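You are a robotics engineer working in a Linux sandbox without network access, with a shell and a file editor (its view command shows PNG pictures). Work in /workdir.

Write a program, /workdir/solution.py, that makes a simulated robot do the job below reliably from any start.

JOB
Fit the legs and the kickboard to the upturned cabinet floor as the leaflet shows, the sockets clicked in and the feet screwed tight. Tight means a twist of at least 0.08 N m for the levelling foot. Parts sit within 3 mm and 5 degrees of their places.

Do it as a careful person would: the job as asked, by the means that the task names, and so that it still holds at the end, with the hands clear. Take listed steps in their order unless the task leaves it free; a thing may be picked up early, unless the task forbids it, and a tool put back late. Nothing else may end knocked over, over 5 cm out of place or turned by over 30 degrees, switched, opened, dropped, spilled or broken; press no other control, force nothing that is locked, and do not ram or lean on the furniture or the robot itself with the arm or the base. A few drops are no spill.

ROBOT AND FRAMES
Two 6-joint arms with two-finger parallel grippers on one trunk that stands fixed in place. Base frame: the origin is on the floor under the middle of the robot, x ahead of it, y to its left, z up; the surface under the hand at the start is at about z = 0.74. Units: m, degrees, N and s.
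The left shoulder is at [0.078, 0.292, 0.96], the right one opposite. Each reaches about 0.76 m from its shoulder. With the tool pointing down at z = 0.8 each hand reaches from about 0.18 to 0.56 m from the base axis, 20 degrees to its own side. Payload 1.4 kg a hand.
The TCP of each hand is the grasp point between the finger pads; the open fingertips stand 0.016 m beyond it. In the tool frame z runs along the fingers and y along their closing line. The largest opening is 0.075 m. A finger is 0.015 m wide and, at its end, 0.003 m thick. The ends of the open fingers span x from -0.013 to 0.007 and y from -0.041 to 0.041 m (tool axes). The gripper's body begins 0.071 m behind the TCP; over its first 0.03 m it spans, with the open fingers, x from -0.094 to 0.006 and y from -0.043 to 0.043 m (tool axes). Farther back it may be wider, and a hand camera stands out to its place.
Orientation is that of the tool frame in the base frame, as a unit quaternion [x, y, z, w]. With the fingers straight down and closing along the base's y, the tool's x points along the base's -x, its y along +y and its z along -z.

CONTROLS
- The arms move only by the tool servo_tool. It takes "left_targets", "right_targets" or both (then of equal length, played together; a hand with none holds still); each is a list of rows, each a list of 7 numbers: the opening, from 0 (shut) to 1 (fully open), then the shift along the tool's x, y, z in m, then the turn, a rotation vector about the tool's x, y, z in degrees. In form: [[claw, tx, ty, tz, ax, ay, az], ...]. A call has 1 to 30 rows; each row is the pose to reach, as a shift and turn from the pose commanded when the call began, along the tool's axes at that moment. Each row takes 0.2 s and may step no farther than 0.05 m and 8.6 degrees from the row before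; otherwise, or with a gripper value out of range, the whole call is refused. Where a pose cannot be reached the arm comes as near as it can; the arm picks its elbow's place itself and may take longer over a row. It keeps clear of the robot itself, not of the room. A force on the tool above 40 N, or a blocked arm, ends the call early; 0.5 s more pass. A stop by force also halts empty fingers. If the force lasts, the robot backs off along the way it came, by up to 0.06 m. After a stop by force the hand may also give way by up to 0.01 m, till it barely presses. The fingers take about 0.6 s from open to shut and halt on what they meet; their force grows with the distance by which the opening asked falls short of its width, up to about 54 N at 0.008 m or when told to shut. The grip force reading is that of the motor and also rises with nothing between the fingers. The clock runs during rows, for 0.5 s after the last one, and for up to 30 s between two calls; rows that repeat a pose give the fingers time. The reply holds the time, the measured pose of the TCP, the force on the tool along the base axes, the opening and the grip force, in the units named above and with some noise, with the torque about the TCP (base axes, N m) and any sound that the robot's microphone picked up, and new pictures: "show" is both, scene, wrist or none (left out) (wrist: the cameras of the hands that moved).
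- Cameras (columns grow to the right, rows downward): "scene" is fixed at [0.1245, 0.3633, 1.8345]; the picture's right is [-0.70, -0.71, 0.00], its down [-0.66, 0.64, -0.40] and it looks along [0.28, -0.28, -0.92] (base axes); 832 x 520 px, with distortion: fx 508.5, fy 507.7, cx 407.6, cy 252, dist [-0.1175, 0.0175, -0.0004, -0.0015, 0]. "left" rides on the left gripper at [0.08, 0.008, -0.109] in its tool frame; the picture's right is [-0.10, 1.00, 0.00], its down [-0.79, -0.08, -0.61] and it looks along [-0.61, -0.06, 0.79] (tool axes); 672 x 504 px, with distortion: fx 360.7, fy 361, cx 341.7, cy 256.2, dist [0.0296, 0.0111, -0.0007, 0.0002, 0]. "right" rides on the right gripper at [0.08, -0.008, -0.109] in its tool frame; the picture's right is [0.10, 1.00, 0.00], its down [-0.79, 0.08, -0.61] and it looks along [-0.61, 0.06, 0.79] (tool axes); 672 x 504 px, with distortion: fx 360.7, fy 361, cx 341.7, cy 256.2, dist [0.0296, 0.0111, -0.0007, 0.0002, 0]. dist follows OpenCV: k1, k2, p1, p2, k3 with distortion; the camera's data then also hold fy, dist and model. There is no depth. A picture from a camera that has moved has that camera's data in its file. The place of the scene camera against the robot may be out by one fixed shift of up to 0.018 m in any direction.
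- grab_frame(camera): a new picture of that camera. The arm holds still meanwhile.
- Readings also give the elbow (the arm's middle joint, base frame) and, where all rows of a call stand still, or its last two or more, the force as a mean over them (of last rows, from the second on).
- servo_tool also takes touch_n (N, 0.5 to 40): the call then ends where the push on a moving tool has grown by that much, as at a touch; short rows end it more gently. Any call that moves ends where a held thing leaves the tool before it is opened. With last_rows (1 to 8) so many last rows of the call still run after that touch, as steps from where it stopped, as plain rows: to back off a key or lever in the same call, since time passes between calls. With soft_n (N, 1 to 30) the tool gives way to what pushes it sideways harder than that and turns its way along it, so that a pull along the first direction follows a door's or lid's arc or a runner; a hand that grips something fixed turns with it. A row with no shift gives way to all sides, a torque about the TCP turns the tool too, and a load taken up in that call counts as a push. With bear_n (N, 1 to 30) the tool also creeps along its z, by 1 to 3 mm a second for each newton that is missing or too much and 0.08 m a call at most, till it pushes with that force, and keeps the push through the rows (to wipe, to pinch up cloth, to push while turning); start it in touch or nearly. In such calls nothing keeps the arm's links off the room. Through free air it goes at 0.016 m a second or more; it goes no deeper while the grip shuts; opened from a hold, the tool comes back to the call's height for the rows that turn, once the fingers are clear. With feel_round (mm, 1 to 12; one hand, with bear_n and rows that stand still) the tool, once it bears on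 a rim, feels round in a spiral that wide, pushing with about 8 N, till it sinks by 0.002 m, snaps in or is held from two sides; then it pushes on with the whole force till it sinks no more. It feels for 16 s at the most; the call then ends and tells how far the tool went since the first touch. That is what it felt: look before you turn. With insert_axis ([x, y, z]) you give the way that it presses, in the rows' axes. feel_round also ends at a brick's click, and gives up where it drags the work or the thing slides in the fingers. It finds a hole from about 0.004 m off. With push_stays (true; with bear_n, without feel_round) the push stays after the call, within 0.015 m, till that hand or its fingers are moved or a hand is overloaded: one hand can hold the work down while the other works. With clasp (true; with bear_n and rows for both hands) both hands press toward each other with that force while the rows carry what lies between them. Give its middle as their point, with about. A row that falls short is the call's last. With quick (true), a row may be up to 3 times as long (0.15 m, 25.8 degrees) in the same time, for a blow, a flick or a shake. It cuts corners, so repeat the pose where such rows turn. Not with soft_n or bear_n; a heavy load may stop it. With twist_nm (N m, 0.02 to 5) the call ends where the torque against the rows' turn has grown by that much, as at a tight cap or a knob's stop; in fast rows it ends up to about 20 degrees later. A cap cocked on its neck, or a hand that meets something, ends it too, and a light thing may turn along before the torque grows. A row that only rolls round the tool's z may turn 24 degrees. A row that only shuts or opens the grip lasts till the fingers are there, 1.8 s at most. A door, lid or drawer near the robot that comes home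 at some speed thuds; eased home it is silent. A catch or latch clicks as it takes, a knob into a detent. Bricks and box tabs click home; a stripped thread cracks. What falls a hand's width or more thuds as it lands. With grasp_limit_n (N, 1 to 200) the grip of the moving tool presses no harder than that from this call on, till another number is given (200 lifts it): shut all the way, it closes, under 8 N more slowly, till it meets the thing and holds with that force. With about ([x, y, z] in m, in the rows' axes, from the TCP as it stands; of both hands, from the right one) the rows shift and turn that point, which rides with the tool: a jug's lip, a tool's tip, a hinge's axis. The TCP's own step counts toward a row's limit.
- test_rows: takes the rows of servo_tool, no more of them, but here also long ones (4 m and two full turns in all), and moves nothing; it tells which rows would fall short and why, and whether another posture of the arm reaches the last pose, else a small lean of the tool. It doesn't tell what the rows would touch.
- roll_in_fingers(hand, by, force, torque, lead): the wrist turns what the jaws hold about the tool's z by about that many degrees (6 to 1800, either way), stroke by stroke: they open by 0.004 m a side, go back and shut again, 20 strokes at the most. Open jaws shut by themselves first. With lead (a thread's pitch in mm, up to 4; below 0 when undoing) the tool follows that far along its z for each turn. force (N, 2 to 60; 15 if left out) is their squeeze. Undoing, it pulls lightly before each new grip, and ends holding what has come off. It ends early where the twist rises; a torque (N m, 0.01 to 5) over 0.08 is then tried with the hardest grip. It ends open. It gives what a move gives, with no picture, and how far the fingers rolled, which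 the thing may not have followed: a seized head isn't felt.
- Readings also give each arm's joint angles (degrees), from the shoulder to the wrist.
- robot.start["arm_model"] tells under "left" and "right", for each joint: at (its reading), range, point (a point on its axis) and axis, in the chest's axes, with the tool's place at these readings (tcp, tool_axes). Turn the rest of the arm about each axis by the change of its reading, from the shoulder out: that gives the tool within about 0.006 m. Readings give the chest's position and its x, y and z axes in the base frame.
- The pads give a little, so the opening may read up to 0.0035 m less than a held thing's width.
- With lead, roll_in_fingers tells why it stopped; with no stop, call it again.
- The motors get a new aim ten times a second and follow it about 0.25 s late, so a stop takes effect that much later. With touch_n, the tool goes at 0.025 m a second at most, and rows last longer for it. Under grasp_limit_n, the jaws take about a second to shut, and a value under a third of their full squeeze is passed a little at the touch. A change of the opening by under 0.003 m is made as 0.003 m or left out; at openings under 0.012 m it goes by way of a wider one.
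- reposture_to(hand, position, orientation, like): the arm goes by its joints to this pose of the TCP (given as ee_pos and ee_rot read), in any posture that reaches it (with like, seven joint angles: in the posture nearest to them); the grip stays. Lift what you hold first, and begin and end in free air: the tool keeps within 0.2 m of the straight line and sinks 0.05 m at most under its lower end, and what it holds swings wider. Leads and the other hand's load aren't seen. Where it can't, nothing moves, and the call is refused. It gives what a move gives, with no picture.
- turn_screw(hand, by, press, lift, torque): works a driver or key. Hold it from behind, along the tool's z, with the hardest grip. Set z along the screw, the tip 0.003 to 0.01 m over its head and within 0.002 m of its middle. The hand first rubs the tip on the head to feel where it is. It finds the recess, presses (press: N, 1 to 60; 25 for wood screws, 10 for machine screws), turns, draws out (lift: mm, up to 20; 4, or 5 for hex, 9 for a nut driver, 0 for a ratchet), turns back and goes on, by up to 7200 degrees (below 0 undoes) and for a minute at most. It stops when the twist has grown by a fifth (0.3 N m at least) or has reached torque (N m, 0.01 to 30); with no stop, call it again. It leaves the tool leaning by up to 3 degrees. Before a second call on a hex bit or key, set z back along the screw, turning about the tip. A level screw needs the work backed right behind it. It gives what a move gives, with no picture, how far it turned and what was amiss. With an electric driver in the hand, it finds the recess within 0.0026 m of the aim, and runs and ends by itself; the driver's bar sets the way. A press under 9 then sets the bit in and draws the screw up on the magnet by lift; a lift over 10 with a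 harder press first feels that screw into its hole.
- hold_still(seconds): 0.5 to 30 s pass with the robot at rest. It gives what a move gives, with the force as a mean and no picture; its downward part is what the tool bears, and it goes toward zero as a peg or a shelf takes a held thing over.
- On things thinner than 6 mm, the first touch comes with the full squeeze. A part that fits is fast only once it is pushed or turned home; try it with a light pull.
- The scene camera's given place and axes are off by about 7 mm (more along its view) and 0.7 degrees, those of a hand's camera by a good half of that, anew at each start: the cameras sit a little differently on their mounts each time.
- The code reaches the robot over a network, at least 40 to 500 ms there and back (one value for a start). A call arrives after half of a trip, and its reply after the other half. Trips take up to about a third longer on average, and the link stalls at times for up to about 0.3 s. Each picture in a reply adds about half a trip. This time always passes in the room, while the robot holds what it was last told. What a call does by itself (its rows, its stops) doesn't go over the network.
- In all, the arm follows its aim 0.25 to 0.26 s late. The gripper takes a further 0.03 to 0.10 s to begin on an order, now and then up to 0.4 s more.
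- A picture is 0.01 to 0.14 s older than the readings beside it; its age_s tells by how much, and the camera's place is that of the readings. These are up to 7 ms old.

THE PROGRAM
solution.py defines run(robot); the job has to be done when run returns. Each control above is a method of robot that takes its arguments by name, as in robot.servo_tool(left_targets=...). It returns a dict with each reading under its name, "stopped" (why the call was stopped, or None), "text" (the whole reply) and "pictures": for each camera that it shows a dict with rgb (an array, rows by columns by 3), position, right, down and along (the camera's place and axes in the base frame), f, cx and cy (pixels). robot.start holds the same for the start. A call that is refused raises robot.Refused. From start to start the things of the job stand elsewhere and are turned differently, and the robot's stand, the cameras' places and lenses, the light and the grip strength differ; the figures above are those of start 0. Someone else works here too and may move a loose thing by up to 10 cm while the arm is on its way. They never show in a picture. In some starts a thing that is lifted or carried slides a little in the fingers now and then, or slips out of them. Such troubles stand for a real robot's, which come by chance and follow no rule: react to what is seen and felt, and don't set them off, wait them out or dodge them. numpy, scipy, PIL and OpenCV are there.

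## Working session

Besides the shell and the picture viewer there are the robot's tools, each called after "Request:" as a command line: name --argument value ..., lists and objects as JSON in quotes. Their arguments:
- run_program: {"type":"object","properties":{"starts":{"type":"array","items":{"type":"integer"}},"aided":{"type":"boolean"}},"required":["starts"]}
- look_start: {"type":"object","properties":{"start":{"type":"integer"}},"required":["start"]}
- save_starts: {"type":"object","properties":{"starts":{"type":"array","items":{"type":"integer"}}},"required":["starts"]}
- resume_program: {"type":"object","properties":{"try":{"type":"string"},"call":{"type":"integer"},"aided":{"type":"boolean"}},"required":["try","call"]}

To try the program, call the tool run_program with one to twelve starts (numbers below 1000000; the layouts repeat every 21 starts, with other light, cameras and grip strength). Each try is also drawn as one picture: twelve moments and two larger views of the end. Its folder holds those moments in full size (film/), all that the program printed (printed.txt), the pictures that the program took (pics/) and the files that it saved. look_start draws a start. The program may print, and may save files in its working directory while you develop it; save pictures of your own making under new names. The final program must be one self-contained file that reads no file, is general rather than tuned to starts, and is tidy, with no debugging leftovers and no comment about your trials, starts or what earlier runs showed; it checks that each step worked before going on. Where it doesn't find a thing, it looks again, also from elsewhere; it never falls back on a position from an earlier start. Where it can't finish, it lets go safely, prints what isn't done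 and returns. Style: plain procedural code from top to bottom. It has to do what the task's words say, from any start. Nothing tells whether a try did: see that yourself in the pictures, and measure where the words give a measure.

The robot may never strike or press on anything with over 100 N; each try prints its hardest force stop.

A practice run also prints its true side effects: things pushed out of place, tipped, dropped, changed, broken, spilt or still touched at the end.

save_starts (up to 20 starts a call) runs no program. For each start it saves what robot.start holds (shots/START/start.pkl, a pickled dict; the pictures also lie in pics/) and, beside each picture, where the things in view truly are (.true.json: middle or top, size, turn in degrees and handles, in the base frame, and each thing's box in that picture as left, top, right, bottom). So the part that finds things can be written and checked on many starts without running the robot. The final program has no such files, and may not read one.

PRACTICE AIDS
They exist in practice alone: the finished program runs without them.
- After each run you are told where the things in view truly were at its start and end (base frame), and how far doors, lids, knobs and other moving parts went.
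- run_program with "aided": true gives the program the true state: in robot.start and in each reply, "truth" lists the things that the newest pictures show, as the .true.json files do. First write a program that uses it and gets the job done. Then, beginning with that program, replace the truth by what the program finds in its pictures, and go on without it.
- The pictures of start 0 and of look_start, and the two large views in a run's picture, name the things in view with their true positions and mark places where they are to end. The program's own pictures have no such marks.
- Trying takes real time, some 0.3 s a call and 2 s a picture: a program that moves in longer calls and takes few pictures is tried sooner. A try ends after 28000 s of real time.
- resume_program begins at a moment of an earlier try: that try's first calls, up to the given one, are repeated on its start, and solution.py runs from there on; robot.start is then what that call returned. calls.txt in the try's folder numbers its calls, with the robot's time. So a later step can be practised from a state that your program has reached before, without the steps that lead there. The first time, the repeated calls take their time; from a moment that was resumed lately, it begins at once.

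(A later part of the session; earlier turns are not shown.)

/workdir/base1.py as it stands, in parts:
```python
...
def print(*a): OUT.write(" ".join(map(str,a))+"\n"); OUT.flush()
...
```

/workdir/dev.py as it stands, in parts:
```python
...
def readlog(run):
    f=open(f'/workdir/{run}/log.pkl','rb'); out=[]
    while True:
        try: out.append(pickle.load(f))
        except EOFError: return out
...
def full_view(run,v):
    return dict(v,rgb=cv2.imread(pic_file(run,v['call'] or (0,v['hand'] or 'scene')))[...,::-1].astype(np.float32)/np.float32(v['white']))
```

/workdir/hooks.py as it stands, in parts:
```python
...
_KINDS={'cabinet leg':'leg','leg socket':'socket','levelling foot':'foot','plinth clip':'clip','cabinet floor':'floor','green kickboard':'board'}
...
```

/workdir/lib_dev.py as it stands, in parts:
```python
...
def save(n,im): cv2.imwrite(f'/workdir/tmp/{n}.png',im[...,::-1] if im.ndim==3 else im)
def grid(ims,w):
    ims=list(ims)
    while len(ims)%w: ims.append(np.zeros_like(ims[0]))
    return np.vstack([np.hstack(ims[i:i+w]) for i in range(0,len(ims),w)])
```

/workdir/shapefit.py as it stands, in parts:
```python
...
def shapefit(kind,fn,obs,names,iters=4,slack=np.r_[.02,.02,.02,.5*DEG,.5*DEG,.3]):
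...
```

```bash
cd /workdir && cat hooks.py exp3.py fake.py build.py replay.py dev.py lib_dev.py sheet.py
```

```text
import pickle as _pk, time as _time, traceback as _tb, os as _os
np.set_printoptions(suppress=True,linewidth=250,precision=2)
cv2.setNumThreads(1)
_OUT=open('out.txt','w'); _LOG=open('log.pkl','wb'); _N=[0,0]; _os.makedirs('fits',exist_ok=True)
def dbg(*a):
    _OUT.write('%d %.0fs '%(_N[0],WORLD['reply']['clock'])+' '.join('%g'%round(x,2) if isinstance(x,float) else str(x) for x in a)+'\n'); _OUT.flush()
def mmd(step): return np.r_[np.asarray(step[:3])/MM,np.asarray(step[3:])/DEG].round(1)
_KNOWN=('_ee_pos','_ee_rot','_wrist_force','_mean force','_wrist_torque','_opening','_grasp_force','_joint angles','_elbow',' z of')
class _Proxy:
    def __init__(s,r):
        s.r=r; s.start=r.start; s.Refused=r.Refused
        _pk.dump(('start',{a:({c:{x:y for x,y in p.items() if x!='rgb'} for c,p in b.items()} if a=='pictures' else b) for a,b in r.start.items()}),_LOG)
    def __getattr__(s,name):
        def f(**k):
            r=getattr(s.r,name)(**k); _N[0]+=1
            for c,p in r.get('pictures',{}).items(): p['call']=(_N[0],c)
            slim={a:({c:{x:y for x,y in p.items() if x!='rgb'} for c,p in b.items()} if a=='pictures' else b) for a,b in r.items()}
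            _pk.dump(('call',_N[0],name,k,slim),_LOG); _LOG.flush()
            ex={a:b for a,b in r.items() if not a.endswith(_KNOWN) and a not in ('text','clock','truth','pictures','chest position','chest axes','stops so far') and b is not None}
            if ex: dbg('!',name,ex)
            return r
        return f
_make_view=make_view
def make_view(picture,pose,white):
    v=_make_view(picture,pose,white); v['call']=picture.get('call'); v['white']=np.array(white); return v
def slim_view(v): return {k:x for k,x in v.items() if k!='rgb'}
def _draw(view,things,others,size=300):
    pts,n,c=visible_edges(view,list(things),list(others),2,2.0); U=project(view,pts)
    im=(255*np.clip(view['rgb']*.85,0,1)**.6).astype(np.uint8)
    m=project(view,apply(things[0]['pose'],np.vstack([p['points'] for p in SHAPES[things[0]['kind']]]))); m=np.clip(m,0,im.shape[1::-1]); lo,hi=m.min(0),m.max(0); c=(lo+hi)/2; half=max(hi-lo)/2+15
    if half>150: size*=2
    scale=size/2/half; o=c-half
    im=cv2.warpAffine(im,np.array([[scale,0,-o[0]*scale],[0,scale,-o[1]*scale]]),(size,size),flags=cv2.INTER_CUBIC)
    for u in (U-o)*scale: cv2.circle(im,(int(u[0]*16),int(u[1]*16)),10,(255,0,0),-1,cv2.LINE_AA,4)
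    return np.ascontiguousarray(im[::-1,::-1]) if view.get('hand') else im
def dbg_fit(tag,views,things,others,fit):
    ch=fit['pose']@inverse(things[0]['pose']); placed=[{'kind':t['kind'],'pose':ch@t['pose']} for t in things]
    sd=np.sqrt(np.diag(np.linalg.inv(fit['info']+np.diag(spread(50,20)**-2.))))
    dbg('fit',tag,things[0]['kind'],'%.2f'%fit['share'],fit['count'],'d',mmd(step_between(things[0]['pose'],fit['pose'])),'sd',mmd(sd),'at',(fit['pose'][:3,3]/MM).round(1),'%.1f'%(yaw_of(fit['pose'])/DEG),'%.1f'%(tilt_of(fit['pose'])/DEG))
    _pk.dump(('fit',_N[0],tag,[slim_view(v) for v in views],[dict(t) for t in things],[dict(t) for t in others],fit),_LOG); _LOG.flush()
    _N[1]+=1; im=_draw(views[-1],placed,others); cv2.putText(im,'%d %s %.2f'%(_N[0],tag,fit['share']),(3,14),0,.45,(255,255,0),1)
    cv2.imwrite('fits/%04d_%03d_%s_%s.jpg'%(_N[0],_N[1],tag,things[0]['kind']),im[...,::-1])
def dbg_arm(tag,hand,goal=None):
    a=ARMS[hand]; r=WORLD['reply']; T=tool_now(hand)
    dbg(tag,hand[0],'tcp',(T[:3,3]/MM).round(1),*(['err',mmd(step_between(goal,T))] if goal is not None else []),'lag',((a['aim']-a['q'])/DEG).round(1),'F',np.round(r.get(hand+'_mean force',r[hand+'_wrist_force']),1),'T',r[hand+'_wrist_torque'],'o',round(a['opening']/MM,1),r[hand+'_grasp_force'])
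def dbg_state():
    _pk.dump(('state',_N[0],{k:v for k,v in WORLD.items() if k not in ('robot','reply','views')},ARMS),_LOG); _LOG.flush()
def _logged(run):
    def wrapped(robot):
        t=_time.process_time()
        try: run(_Proxy(robot))
        except Exception: _OUT.write(_tb.format_exc()); print('CRASH',_tb.format_exc()[-300:])
        dbg_state(); _OUT.write('cpu %.0f s\n'%(_time.process_time()-t)); _OUT.flush()
    return wrapped
_KINDS={'cabinet leg':'leg','leg socket':'socket','levelling foot':'foot','plinth clip':'clip','cabinet floor':'floor','green kickboard':'board'}
def truth_things(reply):
    out=[]
    tr=reply['truth']
    for t in tr:
        k=_KINDS[t['name']]; T=frame(rot_z(t['yaw']*DEG),[*t['centre'][:2],t['foot_top_z'][0]])
        if k=='floor': T[2,3]=.756
        if k=='board': T=T@frame(place=(0,.0045,0))
        if k=='clip': T=T@frame(place=(0,-.0115,0))
        out.append({'kind':k,'pose':T,'tilt':t['tilt']})
    return out
def dbg_truth(kind,near,reply=None):
    r=reply or WORLD['reply']
    if 'truth' not in r: return
    c=[t for t in r['truth'] if _KINDS[t['name']]==kind]
    if c:
        t=min(c,key=lambda t:np.linalg.norm(np.array(t['centre'][:2])-near[:2])); dbg('   truth',kind,t['centre'],t['foot_top_z'],'yaw',t['yaw'],'tilt',t['tilt'])
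def dbg_part(tag,hand,T):
    a=ARMS[hand]; r=WORLD['reply']
    dbg(tag,'err',*mmd(step_between(T,part_now(hand))),'lag',*((a['aim']-a['q'])/DEG).round(1),'F',*np.round(r.get(hand+'_mean force',r[hand+'_wrist_force']),0),'T',*r[hand+'_wrist_torque'])
import pickle
def setup(robot,hands):
    begin(robot)
    for h in HANDS:
        v=hand_view(h,robot.start); fit=sight_floor(v)
        if fit and not WORLD['floor']: know_floor(v,fit)
    th=truth_things(robot.start)
    WORLD['things']+=[t for t in th if t['kind']!='floor']
    for h in HANDS: park(h)
    for h in hands:
        calibration_tour(h); park(h)
    th=truth_things(robot.servo_tool(left_targets=[[1,0,0,0,0,0,0]],show='scene'))
    WORLD['things']=[WORLD['floor']]+[t for t in th if t['kind']!='floor']
    dbg('floor',WORLD['floor']['pose'][:3,3]/MM,yaw_of(WORLD['floor']['pose'])/DEG); dbg_truth('floor',np.zeros(2),robot.start)
    WORLD['views']=[]
def scene_truth(kind,near):
    r=send('left',np.array([ARMS['left']['aim']]),show='both'); dbg_truth(kind,near,r)
def bring(kind,seat,hands=HANDS):
    plans=[p for h in hands for t in WORLD['things'] if t['kind']==kind and not t.get('fitted') for p in [fitting_plan(h,t,seat)] if p]
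    p=min(plans,key=lambda p:p['cost']); h=p['hand']; dbg('PLAN',kind,seat,h,p['cost'],joints_for(h,p['tool'])/DEG)
    park(other_hand(h)); pick(p); return h,line_up(h,seat,p['turn'])
def done(h,seat,home,rise):
    t=ARMS[h]['held']['thing']; v=let_go(h,rise); dbg_truth(t['kind'],home[:2,3]); t.update(fitted=True,seat=seat); measure(v,t,spread(3,3))
def run(robot):
    setup(robot,HANDS)
    for seat in (2,3):
        h,home=bring('socket',seat); WORLD['sounds']=''
        lower(h,home,.003,0)
        for f in (5,10,16,22,28,34):
            lower(h,home,-.0005,f)
            if 'snap' in WORLD['sounds']: break
        lower(h,home,0,0); done(h,seat,home,.045)
    for seat in (2,3):
        h,home=bring('leg',seat)
        for z,f in ((.014,0),(.008,0),(.002,0),(-.002,0),(-.001,4),(-.001,10),(-.001,18),(0,0)): lower(h,home,z,f)
        done(h,seat,home,.06)
    for seat in (2,3):
        h,home=bring('clip',seat)
        for z,f in ((.068,0),(.055,0),(.03,0),(.005,0),(-.002,0),(-.001,4),(0,0)): lower(h,home,z,f)
        done(h,seat,home,.11)
    h,home=bring('foot',3)
    for z,f in ((.026,0),(.02,0),(.014,0),(.008,0)): lower(h,home,z,f,show='wrist'); dbg_truth('foot',home[:2,3])
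    dbg_state()
"""Kinematic stand-in for the robot, for logic tests: python3 fake.py START [START..] runs solution.py"""
import sys, os, runpy, pickle, numpy as np, cv2
sys.path.insert(0,'/workdir')
import dev as D
from dev import *
from lib_dev import load, truth
KINDS={'cabinet leg':'leg','leg socket':'socket','levelling foot':'foot','plinth clip':'clip','cabinet floor':'floor','green kickboard':'board'}
NAMES={v:k for k,v in KINDS.items()}
def things_of(s):
    out=[]
    for t in truth(s):
        k=KINDS[t['name']]; T=frame(rot_z(t['yaw']*DEG),[*t['centre'][:2],t['foot_top_z'][0]])
        if k=='floor': T[2,3]=.756
        if k=='board': T=T@frame(place=(0,.0045,0))
        if k=='clip': T=T@frame(place=(0,-.0115,0))
        out.append({'kind':k,'pose':T})
    return out
class Refused(Exception): pass
class Fake:
    Refused=Refused
    def __init__(s,n):
        s.r0=load(n); s.things=things_of(n); s.rng=np.random.default_rng(n); s.clock=0.; s.turned={}; s.heard=None
        s.q={h:read_joints(h,s.r0) for h in HANDS}; s.cmd={h:tool_at(h,s.q[h]) for h in HANDS}
        s.off={h:s.rng.normal(0,1.*DEG,6) for h in HANDS}; s.open={h:.075 for h in HANDS}; s.held={h:None for h in HANDS}
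        s.X={h:inverse(s.cmd[h])@picture_pose(s.r0['pictures'][h]) for h in HANDS}; s.way={h:np.zeros(6) for h in HANDS}
        s.start=s.reply(['scene','left','right'])
    def true(s,h): return tool_at(h,s.q[h]+s.off[h]+joint_error(h,s.q[h],s.way[h],ERRORS))
    def pic(s,c):
        p=dict(s.r0['pictures'][c]); p['dist']=np.zeros(5); own=[]
        if c=='scene': T=picture_pose(p)
        else:
            R=tool_at(c,s.q[c])@s.X[c]; T=s.true(c)@s.X[c]; p.update(position=R[:3,3],right=R[:3,0],down=R[:3,1],along=R[:3,2]); own=hand_things(s.true(c),s.open[c])
        H,W=p['rgb'].shape[:2]; v=make_view(p,T,1); im=np.zeros((2*H,2*W,3),np.uint8); im[:]=COLOURS[TOP]*190
        fl=[t for t in s.things if t['kind']=='floor'][0]; items=[]
        for t in floor_things(fl['pose'])+[t for t in s.things if t is not fl]+own:
            for pc in SHAPES.get(t['kind'],[]):
                P=apply(inverse(T)@t['pose'],pc['points'])
                if P[:,2].max()<.02: continue
                if P[:,2].min()<.02:
                    E=apply(inverse(T)@t['pose'],pc['edges']); E=E[(E[:,0,2]-.02)*(E[:,1,2]-.02)<0]
                    P=np.vstack([P[P[:,2]>=.02],E[:,0]+(E[:,1]-E[:,0])*((.02-E[:,0,2])/(E[:,1,2]-E[:,0,2]))[:,None]])
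                d=np.linalg.norm(apply(t['pose'],pc['middle'])-T[:3,3])
                if t['kind'] in('floor','holes'): d={RIM:30,WHITE:20,HOLE:10}[pc['material']]
                if t['kind']=='board' and pc['material']==BLACK: d=np.linalg.norm(apply(t['pose'],(0,0,.057))-T[:3,3])+(1e-4 if apply(inverse(t['pose']),T[:3,3])[1]>0 else -1e-4)
                items.append((d,to_pixels(v,P[:,:2]/P[:,2:]),pc['material']))
        for d,U,m in sorted(items,key=lambda a:-a[0]):
            cv2.fillConvexPoly(im,cv2.convexHull(np.round(np.clip(U*2+.5,-2e4,2e4)*16).astype(np.int32)),(COLOURS[m]*190).tolist(),8,4)
        p['rgb']=cv2.GaussianBlur(cv2.resize(im,(W,H),interpolation=cv2.INTER_AREA),(0,0),.7); return p
    def reply(s,cams=()):
        r={'stopped':None,'text':'','clock':s.clock,'pictures':{c:s.pic(c) for c in cams}}
        if s.heard: r['heard']=s.heard; s.heard=None
        for h in HANDS:
            T=tool_at(h,s.q[h]); r.update({h+'_ee_pos':T[:3,3].round(4),h+'_ee_rot':Rotation.from_matrix(T[:3,:3]).as_quat().round(3),h+'_joint angles':np.insert(s.q[h]/DEG,2,0).round(1),h+'_opening':s.open[h],h+'_grasp_force':50. if s.held[h] else 0.,h+'_wrist_force':[0,0,0],h+'_mean force':[0,0,0],h+'_wrist_torque':[0,0,0]})
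        r['truth']=[{'name':NAMES[t['kind']],'centre':apply(t['pose'],{'clip':(0,.0115,0),'board':(0,-.0045,0)}.get(t['kind'],(0,0,0))).round(3).tolist(),'foot_top_z':[round(t['pose'][2,3],3),0],'yaw':round(yaw_of(t['pose'])/DEG),'tilt':round(tilt_of(t['pose'])/DEG)} for t in s.things if t['kind'] in NAMES]
        return r
    def grab_frame(s,camera): return {'pictures':{camera:s.pic(camera)}}
    def hold_still(s,seconds): s.clock+=seconds; return s.reply()
    def goto(s,h,T):
        c=joints_for(h,T); s.cmd[h]=T
        if np.abs(tool_at(h,c)-T).max()>1e-4 or leeway(c)<-6.5*DEG: print('FAKE out of reach',h,c/DEG)
        old=s.q[h]; s.q[h]=np.clip(s.q[h],c-FRICTION,c+FRICTION); s.way[h]=np.tanh(3*(c-s.q[h])/FRICTION)
        if s.held[h]:
            t=s.held[h][0]; was=t['pose']; P=s.true(h)@s.held[h][1]; fl=[t for t in s.things if t['kind']=='floor'][0]['pose']; loc=apply(inverse(fl),was[:3,3])
            low=.756 if abs(loc[0])<.17 and abs(loc[1])<.12 else .74
            if t['kind'] in FITS and np.linalg.norm(SEATS[:,:2]-loc[:2],axis=1).min()<.004: low=.756+FITS[t['kind']][0]+(max(0,.016-s.turned.get(id(t),0)*.004/2/np.pi) if t['kind']=='foot' else 0)
            if P[2,3]<low-1e-4 and was[2,2]>.9:
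                if t['kind']=='foot' and low>.8:
                    d=-wrap(yaw_of(P)-yaw_of(was)); d=min(d,4*2*np.pi-s.turned.get(id(t),0)); s.turned[id(t)]=s.turned.get(id(t),0)+d; was=frame(rot_z(-d)@was[:3,:3],was[:3,3])
                if t['kind']=='socket' and low<.75 and low>.741 and not t.get('snapped') and P[2,3]<low-.01: t['snapped']=True; s.heard='snap'
                P=frame(was[:3,:3],(*was[:2,3],low)); q=joints_for(h,P@inverse(s.held[h][1])); s.q[h]=q-s.off[h]-joint_error(h,q-s.off[h],s.way[h],ERRORS)
            t['pose']=s.true(h)@s.held[h][1]
    def reposture_to(s,hand,position,orientation): s.goto(hand,frame(Rotation.from_quat(orientation).as_matrix(),position)); return s.reply()
    def servo_tool(s,show=None,**k):
        moved=[]
        for h in HANDS:
            rows=k.get(h+'_targets')
            if not rows: continue
            moved.append(h); C=s.cmd[h]; last=C; assert 1<=len(rows)<=30
            for row in rows:
                T=C@frame(turn_of(np.array(row[4:])*DEG),row[1:4]); d=step_between(last,T); last=T
                if np.linalg.norm(d[:3])>.05 or np.linalg.norm(d[3:])>8.6*DEG: raise Refused('step %s'%d)
                s.goto(h,T); s.clock+=.2; w=row[0]*.075
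                if s.held[h] and w>s.open[h]: s.held[h]=None
                if not s.held[h]:
                    if w<s.open[h]:
                        for t in s.things:
                            wd={'socket':.045,'leg':.032,'clip':.04,'foot':.054,'board':.016}.get(t['kind'])
                            if wd and w<wd<s.open[h] and distance_to(t,apply(s.true(h),[(0,0,.01)]))[0]<0.001: s.held[h]=(t,inverse(s.true(h))@t['pose']); w=wd
                    s.open[h]=w
        s.clock+=.7
        return s.reply({'wrist':moved,'scene':['scene'],'both':moved+['scene']}.get(show,[]))
if __name__=='__main__':
    for n in map(int,sys.argv[1:]):
        d=f'/workdir/tmp/fake{n}'; os.system(f'rm -rf {d}; mkdir -p {d}'); os.chdir(d)
        runpy.run_path('/workdir/solution.py')['run'](Fake(n))
import sys,glob,re
# build.py release | build.py dev [extra.py]
src=''.join(open(f).read() for f in sorted(glob.glob('/workdir/src/p*.py')))
if sys.argv[1]=='release':
    src=''.join(l for l in src.splitlines(True) if not l.rstrip().endswith('#D')).rstrip()+'\n'
else:
    src+='\n'+open('/workdir/hooks.py').read()+''.join('\n'+open(f).read() for f in sys.argv[2:])+'\nrun=_logged(run)\n'
compile(src,'solution.py','exec'); open('/workdir/solution.py','w').write(src); print(len(src.splitlines()),'lines')
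"""Replay robot: hands back the logged replies of a run, in order."""
from dev import *
import re
class Done(BaseException): pass
class Replay:
    class Refused(Exception): pass
    def __init__(s,run,upto=10**9):
        L=readlog(run); s.run=run; s.calls=[l for l in L if l[0]=='call' and l[1]<=upto]; s.i=0
        st=[l for l in L if l[0]=='start']
        s.start=s.full(0,st[0][1]) if st else load(int(re.search(r'start(\d+)',run).group(1)))
    def full(s,n,r):
        r=dict(r); r['pictures']={c:dict(p,call=(n,c),rgb=cv2.imread(pic_file(s.run,(n,c)))[...,::-1]) for c,p in r.get('pictures',{}).items()}; return r
    def __getattr__(s,name):
        def f(**k):
            if s.i>=len(s.calls): raise Done()
            _,n,nm,kk,r=s.calls[s.i]; s.i+=1
            if nm!=name or set(kk)!=set(k): print('DIVERGED at',n,nm,name,set(kk)^set(k)); raise Done()
            return s.full(n,r)
        return f
import glob as _g, pickle, json, sys
from lib_dev import *
for _f in sorted(_g.glob('/workdir/src/p*.py')): exec(compile(open(_f).read(),_f,'exec'))
np.set_printoptions(suppress=True,linewidth=200,precision=2)
def rep_cam(p):
    U,_,V=np.linalg.svd(np.array([p['right'],p['down'],p['along']]).T); return frame(U@V,p['position'])
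def rep_tool(r,h): return frame(Rotation.from_quat(r[h+'_ee_rot']).as_matrix(),r[h+'_ee_pos'])
def draw(view,things,others=(),scale=3,crop=True,size=None,gamma=.7):
    pts,n,c=visible_edges(view,list(things),list(others),2,1.5); U=project(view,pts)
    im=(255*np.clip(view['rgb']*.85,0,1)**gamma).astype(np.uint8)
    if crop:
        m=project(view,apply(things[0]['pose'],np.vstack([p['points'] for p in SHAPES[things[0]['kind']]]))); lo,hi=m.min(0),m.max(0); c=(lo+hi)/2; half=min(max(hi-lo)/2+12,330); scale=(size or 380)/2/half; o=c-half; sz=(size or 380,)*2
    else: o=np.zeros(2); sz=(int(im.shape[1]*scale),int(im.shape[0]*scale))
    im=cv2.warpAffine(im,np.array([[scale,0,-o[0]*scale],[0,scale,-o[1]*scale]]),sz,flags=cv2.INTER_CUBIC)
    for u in (U-o)*scale: cv2.circle(im,(int(u[0]*16),int(u[1]*16)),10,(255,0,0),-1,cv2.LINE_AA,4)
    return im
def readlog(run):
    f=open(f'/workdir/{run}/log.pkl','rb'); out=[]
    while True:
        try: out.append(pickle.load(f))
        except EOFError: return out
_PM={}
def pic_file(run,call):
    import glob
    if run not in _PM:
        m={}
        for c in ('left','right','scene'):
            fs=sorted(glob.glob(f'/workdir/{run}/pics/*_{c}.png'),key=lambda f:int(f.split('/')[-1].split('_')[0]))
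            ns=[0]+[l[1] for l in readlog(run) if l[0]=='call' and c in l[4].get('pictures',{})]
            m.update({(n,c):f for n,f in zip(ns,fs)})
        _PM[run]=m
    return _PM[run][call]
def full_view(run,v):
    return dict(v,rgb=cv2.imread(pic_file(run,v['call'] or (0,v['hand'] or 'scene')))[...,::-1].astype(np.float32)/np.float32(v['white']))
import pickle, json, numpy as np, cv2
def load(s): return pickle.load(open(f'/workdir/shots/{s}/start.pkl','rb'))
def truth(s,c='scene'): return json.load(open(f'/workdir/shots/{s}/pics/000_{c}.true.json'))['things']
def save(n,im): cv2.imwrite(f'/workdir/tmp/{n}.png',im[...,::-1] if im.ndim==3 else im)
def grid(ims,w):
    ims=list(ims)
    while len(ims)%w: ims.append(np.zeros_like(ims[0]))
    return np.vstack([np.hstack(ims[i:i+w]) for i in range(0,len(ims),w)])
import sys,glob,cv2,numpy as np
# sheet.py RUN pattern [cols] [size]
fs=sorted(sum([glob.glob(f'/workdir/{sys.argv[1]}/fits/*{p}*') for p in sys.argv[2].split(',')],[])); w=int(sys.argv[3]) if len(sys.argv)>3 else 5; z=int(sys.argv[4]) if len(sys.argv)>4 else 300
ims=[cv2.resize(cv2.imread(f),(z,z),interpolation=cv2.INTER_AREA) for f in fs]
while len(ims)%w: ims.append(ims[0]*0)
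cv2.imwrite('/workdir/tmp/a.png',np.vstack([np.hstack(ims[i:i+w]) for i in range(0,len(ims),w)])); print(len(fs))
```

View /workdir/start0/pics/000_scene.png

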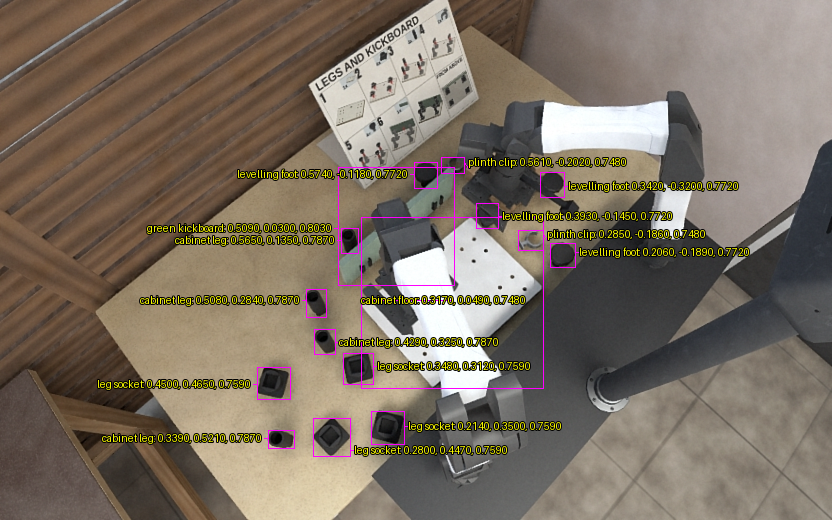

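```bash
cd /workdir && cat shapefit.py && ls runs && cat runs/014_start0/out.txt | cut -c1-190 | tail -60
```

```text
from dev import *
import inspect
def shapefit(kind,fn,obs,names,iters=4,slack=np.r_[.02,.02,.02,.5*DEG,.5*DEG,.3]):
    par={k:v.default for k,v in inspect.signature(fn).parameters.items() if k in names}
    for it in range(iters):
        SHAPES[kind]=fn(**par); A=[];b=[]
        for o in obs:
            v,t,oth=o[:3]; f=fit_edges([v],[t],oth,slack,(8,4,3,2) if it==0 else (3,2),centre=o[3] if len(o)>3 else None); t['pose']=f['pose']; t['f']=f
        n=len(par); H=np.eye(n)/1.5**2; g=np.zeros(n)
        for o in obs:
            v,t,oth=o[:3]; SHAPES[kind]=fn(**par)
            pts,nr,ch=visible_edges(v,[t],oth,3,1.5); miss,st=find_steps(v,pts,nr,ch,3); J=edge_rows(v,pts,nr,t['pose'][:3,3]); U=project(v,pts); cols=[]
            from scipy.spatial import cKDTree
            for k in par:
                SHAPES[kind]=fn(**{**par,k:par[k]+.3}); p2,n2,_=visible_edges(v,[t],oth,3,.5); U2=project(v,p2)
                d,j=cKDTree(np.c_[U2,n2*4]).query(np.c_[U,nr*4]); cols.append(np.where(d<2.5,((U2[j]-U)*n2[j]).sum(1),0)/.3)
            S=np.array(cols).T; w=np.clip(st/.012-.3,0,1)/(1+(miss/.6)**2)**2
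            Hpp=(J.T*w)@J+np.diag(1/slack**2); Hps=(J.T*w)@S
            H+=(S.T*w)@S-Hps.T@np.linalg.solve(Hpp,Hps); g+=S.T@(w*miss)-Hps.T@np.linalg.solve(Hpp,J.T@(w*miss))
        d=np.linalg.solve(H,g)*1.0
        for k,x in zip(par,d): par[k]=max(par[k]+x,.05) if par[k]>0 else par[k]+x
    SHAPES[kind]=fn(**par)
    print(kind,{k:'%.2f(%.2f)'%(v,s) for (k,v),s in zip(par.items(),np.sqrt(np.diag(np.linalg.inv(H))))},['%.2f'%o[1]['f']['share'] for o in obs])
    return [draw(o[0],[o[1]],o[2]) for o in obs]
002_start1
004_start0
005_start0
006_start11
006_start15
006_start3
007_start11
008_start15
009_start0
010_start0
011_start0
012_start0
013_start0
013_start12
014_start0
014_start12
015_start12
016_start12
41 103s PLAN socket 2 left 0.02 [-35.02  18.09 136.75  16.62  97.89  36.26]
43 110s fit m socket 0.93 139 d [ 1.8 -1.9  2.   0.   0.   0.1] sd [0.1 0.3 0.2 0.6 0.4 0.2] at [281.8 445.1 742. ] 91.1 0.1
44 112s at grasp l tcp [282.5 444.7 775.7] err [ 0.7 -0.4 -0.8 -0.2 -0.5 -0.1] lag [-0.6  1.   0.6 -0.8  0.7 -0.8] F [ 0.5 -0.7  3.2] T [-0.11, 0.06, 0.07] o 65 0
45 114s shut l tcp [282.6 445.1 775.5] err [ 0.8  0.  -1.1 -0.2 -0.5 -0.1] lag [-0.5  0.9  0.6 -0.7  0.7 -0.8] F [ 0.2 -2.1  4. ] T [0.03, -0.03, 0.01] o 42.1 54
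48 121s fit floor holes 0.99 188 d [-0.4 -0.2  0.1  0.  -0.1 -0.1] sd [0.1 0.  0.2 0.  0.1 0. ] at [375.9 159.8 756.1] -93.4 0.1
48 121s fit m socket 0.93 153 d [ 0.8 -0.8 -0.6 -0.2 -0.5  0.5] sd [0.2 0.1 0.1 0.3 0.4 0.2] at [374.5 162.2 769.4] -2.6 0.9
50 122s ! grab_frame {'taken': ''}
50 122s fit floor holes 0.99 178 d [ 0.4  0.1  0.2 -0.  -0.1  0.2] sd [0.1 0.  0.2 0.  0.1 0. ] at [376.4 159.9 756.2] -93.2 0.1
50 122s fit m socket 0.92 150 d [ 0.1 -0.  -0.1 -0.1 -0.1  0. ] sd [0.2 0.1 0.1 0.3 0.4 0.2] at [377.2 163.5 761.4] -2.3 0.5
54 127s lined up err -1 -0.4 12.3 0 0.1 -0.2 lag 0.2 -0.6 -0.5 -0.6 -0.4 -0.2 F -1 0 -1 T 0.03 0.07 0.04
55 129s lower 3 0 err 0.5 -0.5 8.1 -0.1 -0.2 -0.6 lag -0.2 1.8 1.1 -1.9 -0.3 0.3 F -0 -1 6 T 0.1 0.07 -0.1
56 131s lower -0 5 err 0.1 -0.5 5.6 -0.1 -0.3 -0.6 lag -0.2 3.2 1.2 -1.7 0.4 0.8 F -2 0 12 T 0.04 0.1 -0.22
57 133s lower -0 10 err -0.4 -0.4 4.2 -0.1 -0.2 -0.7 lag -0.3 4.2 2.2 -1.4 0.5 0.8 F -1 0 17 T 0.02 0.03 -0.19
58 133s ! servo_tool {'heard': 'snap'}
58 135s lower -0 16 err -0.6 -0.4 -0.2 -0 0.1 -0.7 lag -0.3 4.8 2.8 -0.8 0.6 0.7 F -1 -1 19 T 0.04 0.04 -0.22
59 136s lower 0 0 err 0.7 -0.8 1.2 -0.2 -0.2 -0.7 lag -0.2 0.6 0.5 -0.7 0.4 0.8 F -0 -1 5 T -0.01 -0.12 -0.21
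60 138s open l tcp [376.5 159.9 781.4] err [-0.1  0.1 -0.1  0.   0.   0. ] lag [-0.2  0.6  0.5 -0.7  0.4  0.8] F [ 0.5 -0.5  2.1] T [0.03, 0.06, -0.04] o 65.1 0
61 140s    truth socket [0.376, 0.161, 0.765] [0.746, 0.785] yaw -3 tilt 1
61 140s fit m socket 0.92 141 d [0.7 0.  0.6 0.7 0.3 0.4] sd [0.2 0.1 0.2 0.3 0.4 0.2] at [377.8 159.1 748. ] -3.4 0.5
61 140s PLAN socket 3 left 0.02 [ -0.88  22.65 129.82  26.5   78.2  -78.64]
64 150s fit m socket 0.95 139 d [ 2.1 -1.5  1.7  0.   0.  -0.4] sd [0.1 0.3 0.2 0.5 0.3 0.2] at [350.1 310.5 741.7] 149.6 0.0
69 156s at grasp l tcp [350.5 310.1 774.2] err [ 0.4 -0.5 -2.1  0.   0.1 -0.1] lag [-0.2 -1.4 -0.8  0.8 -0.6 -0.3] F [-1.2 -1.  -3.1] T [0.08, -0.03, 0.04] o 65.1 0
70 158s shut l tcp [350.6 310.1 774.4] err [ 0.5 -0.4 -1.8 -0.1  0.1 -0. ] lag [-0.2 -1.4 -0.7  0.7 -0.5 -0.3] F [-0.2 -1.  -0.7] T [0.09, -0.04, 0.02] o 44.9 53.5
73 166s fit floor holes 0.97 177 d [-0.6  0.3 -0.3  0.   0.1 -0.3] sd [0.1 0.1 0.1 0.1 0.1 0.1] at [362.9 -69.5 755.7] -93.5 0.1
73 166s fit m socket 0.90 133 d [-0.  -0.   0.3  0.1 -0.5  0.2] sd [0.1 0.2 0.1 0.4 0.3 0.2] at [353.5 -75.1 768.8] 175.8 0.8
75 168s ! grab_frame {'taken': ''}
75 168s fit floor holes 0.95 170 d [ 0.3  0.7 -1.1  0.   0.1  0.1] sd [0.1 0.1 0.1 0.1 0.1 0.1] at [363.2 -68.9 754.9] -93.4 0.1
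75 168s fit m socket 0.84 117 d [ 0.1  0.1 -0.1  0.3 -0.1  0.1] sd [0.1 0.2 0.2 0.5 0.3 0.2] at [364.4 -71.6 764.8] 176.7 0.7
77 170s lined up err 0.1 -0.4 12.2 -0.2 -0.2 0.1 lag -0.3 1.5 -0.6 0.4 0.9 0.5 F -5 5 2 T -0.08 0.02 -0.07
78 172s lower 3 0 err -0.4 0.7 9.4 0 -0 0.2 lag -0.3 2.1 0.7 -1.8 0.6 -0.4 F -1 0 4 T 0.07 0.05 0.06
79 174s lower -0 5 err -0.6 1.1 5.6 0.2 0.1 0.1 lag -0.2 3.6 1.7 -1.9 0.5 -0.4 F -3 1 9 T 0.09 0.06 0.03
80 176s lower -0 10 err -1 1.4 3.7 0.3 0 0.1 lag -0.2 5.1 2.4 -1.5 0 -0.5 F -2 2 15 T 0.08 0.03 0.05
81 176s ! servo_tool {'heard': 'snap'}
81 178s lower -0 16 err -1.2 1.7 -0.9 0.4 0.2 0.1 lag -0.2 5.9 3.1 -0.9 0.2 -0.5 F -1 -1 18 T 0.27 -0.21 0.05
82 180s lower 0 0 err 1.7 1.6 2 0.1 -0.1 0.4 lag -0.1 -0.9 0.4 -1 -0 -0.4 F 1 -3 1 T 0.1 -0.19 0.1
83 181s open l tcp [365.5 -68.  779.3] err [-0.  -0.4 -0.  -0.  -0.1 -0.1] lag [-0.1 -0.9  0.4 -0.9 -0.  -0.3] F [ 2.6 -3.5 -0.1] T [0.06, 0.05, 0.03] o 65 0.1
84 183s    truth socket [0.363, -0.069, 0.765] [0.746, 0.784] yaw 177 tilt 0
84 183s fit m socket 0.92 151 d [-0.4 -1.9  0.8 -0.5  0.4 -0.3] sd [0.1 0.2 0.2 0.4 0.4 0.2] at [364.4 -69.2 747.6] 176.7 0.6
84 183s PLAN leg 2 left 0.02 [  2.45  46.62  80.12  43.9   84.38 -27.02]
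86 190s fit m leg 0.82 205 d [ 1.4 -1.6 -1.1 -0.1  0.  -0.4] sd [0.1 0.1 0.2 0.1 0.1 1. ] at [509.4 282.4 738.9] 169.6 0.1
91 196s at grasp l tcp [509.2 282.5 803.5] err [-0.2  0.1 -3.5  0.1  0.2 -0. ] lag [-0.1 -1.2 -0.2  0.5 -0.4  0.4] F [ 2.  -0.5 -1.8] T [0.01, -0.05, 0.03] o 51.9 0
92 198s shut l tcp [509.3 282.5 803.7] err [-0.2  0.1 -3.3  0.1  0.2 -0. ] lag [-0.1 -1.1 -0.2  0.5 -0.4  0.4] F [ 1.1 -0.4 -0.4] T [0.07, -0.06, -0.02] o 30.9 54
94 203s fit floor holes 0.84 244 d [-0.7 -2.3 -0.4 -0.4 -0.8 -0.7] sd [0.2 0.1 0.3 0.1 0.1 0. ] at [376.  158.5 755.6] -94.0 0.9
94 203s fit m leg 0.49 85 d [ 1.8 -0.6  2.  -0.3 -3.   0.6] sd [0.4 0.3 0.2 0.3 0.2 4.5] at [370.4 155.7 795.8] 176.6 1.9
Traceback (most recent call last):
  File "solution.py", line 1449, in wrapped
    try: run(_Proxy(robot))
         ~~~^^^^^^^^^^^^^^^
  File "solution.py", line 1507, in run
    h,home=bring('leg',seat)
           ~~~~~^^^^^^^^^^^^
  File "solution.py", line 1494, in bring
    park(other_hand(h)); pick(p); return h,line_up(h,seat,p['turn'])
                                           ~~~~~~~^^^^^^^^^^^^^^^^^^
  File "solution.py", line 1374, in line_up
    home = sight_seat(hand, seat, turn, travel(hand, goal, rest=2, show="wrist"))
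  File "solution.py", line 1358, in sight_seat
    raise RuntimeError("the %s isn't in the fingers as it was" % thing["kind"])
RuntimeError: the leg isn't in the fingers as it was
cpu 13 s
```

```bash
cd /workdir && python3 - <<'E'
s=open('hooks.py').read()
s=s.replace("        k=_KINDS[t['name']]; T=","        k=_KINDS.get(t['name'])\n        if not k: continue\n        T=").replace("if _KINDS[t['name']]==kind","if _KINDS.get(t['name'])==kind")
open('hooks.py','w').write(s)
E
cat > tmp/s1.py <<'E'
import sys; sys.path.insert(0,'/workdir')
from shapefit import *
obs=[]
for run in ('runs/014_start0','runs/014_start12','runs/013_start0','runs/013_start12'):
    for l in readlog(run):
        if l[0]=='fit' and l[4][0]['kind']=='socket' and l[6]['share']>.75:
            v=full_view(run,l[3][0]); obs.append((v,{'kind':'socket','pose':l[6]['pose']},l[5]))
print(len(obs))
ims=shapefit('socket',socket_shape,obs,('peg','low','plate','corner','boss','bevel','tip'),iters=5)
print([round(o[1]['pose'][2,3]*1000,1) for o in obs])
save('a',grid(ims[:8],4))
E
python3 tmp/s1.py
```

```text
15
socket {'peg': '4.68(0.07)', 'low': '9.78(0.19)', 'plate': '5.68(0.22)', 'corner': '6.94(0.07)', 'boss': '23.05(0.05)', 'bevel': '0.95(0.11)', 'tip': '0.82(1.34)'} ['0.99', '0.99', '0.95', '1.00', '1.00', '0.98', '0.94', '1.00', '0.99', '0.91', '0.96', '0.92', '0.97', '0.98', '0.89']
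[np.float64(740.2), np.float64(768.2), np.float64(760.2), np.float64(746.4), np.float64(739.8), np.float64(767.5), np.float64(763.7), np.float64(745.9), np.float64(739.6), np.float64(765.3), np.float64(759.2), np.float64(756.8), np.float64(739.6), np.float64(764.7), np.float64(758.7)]
```

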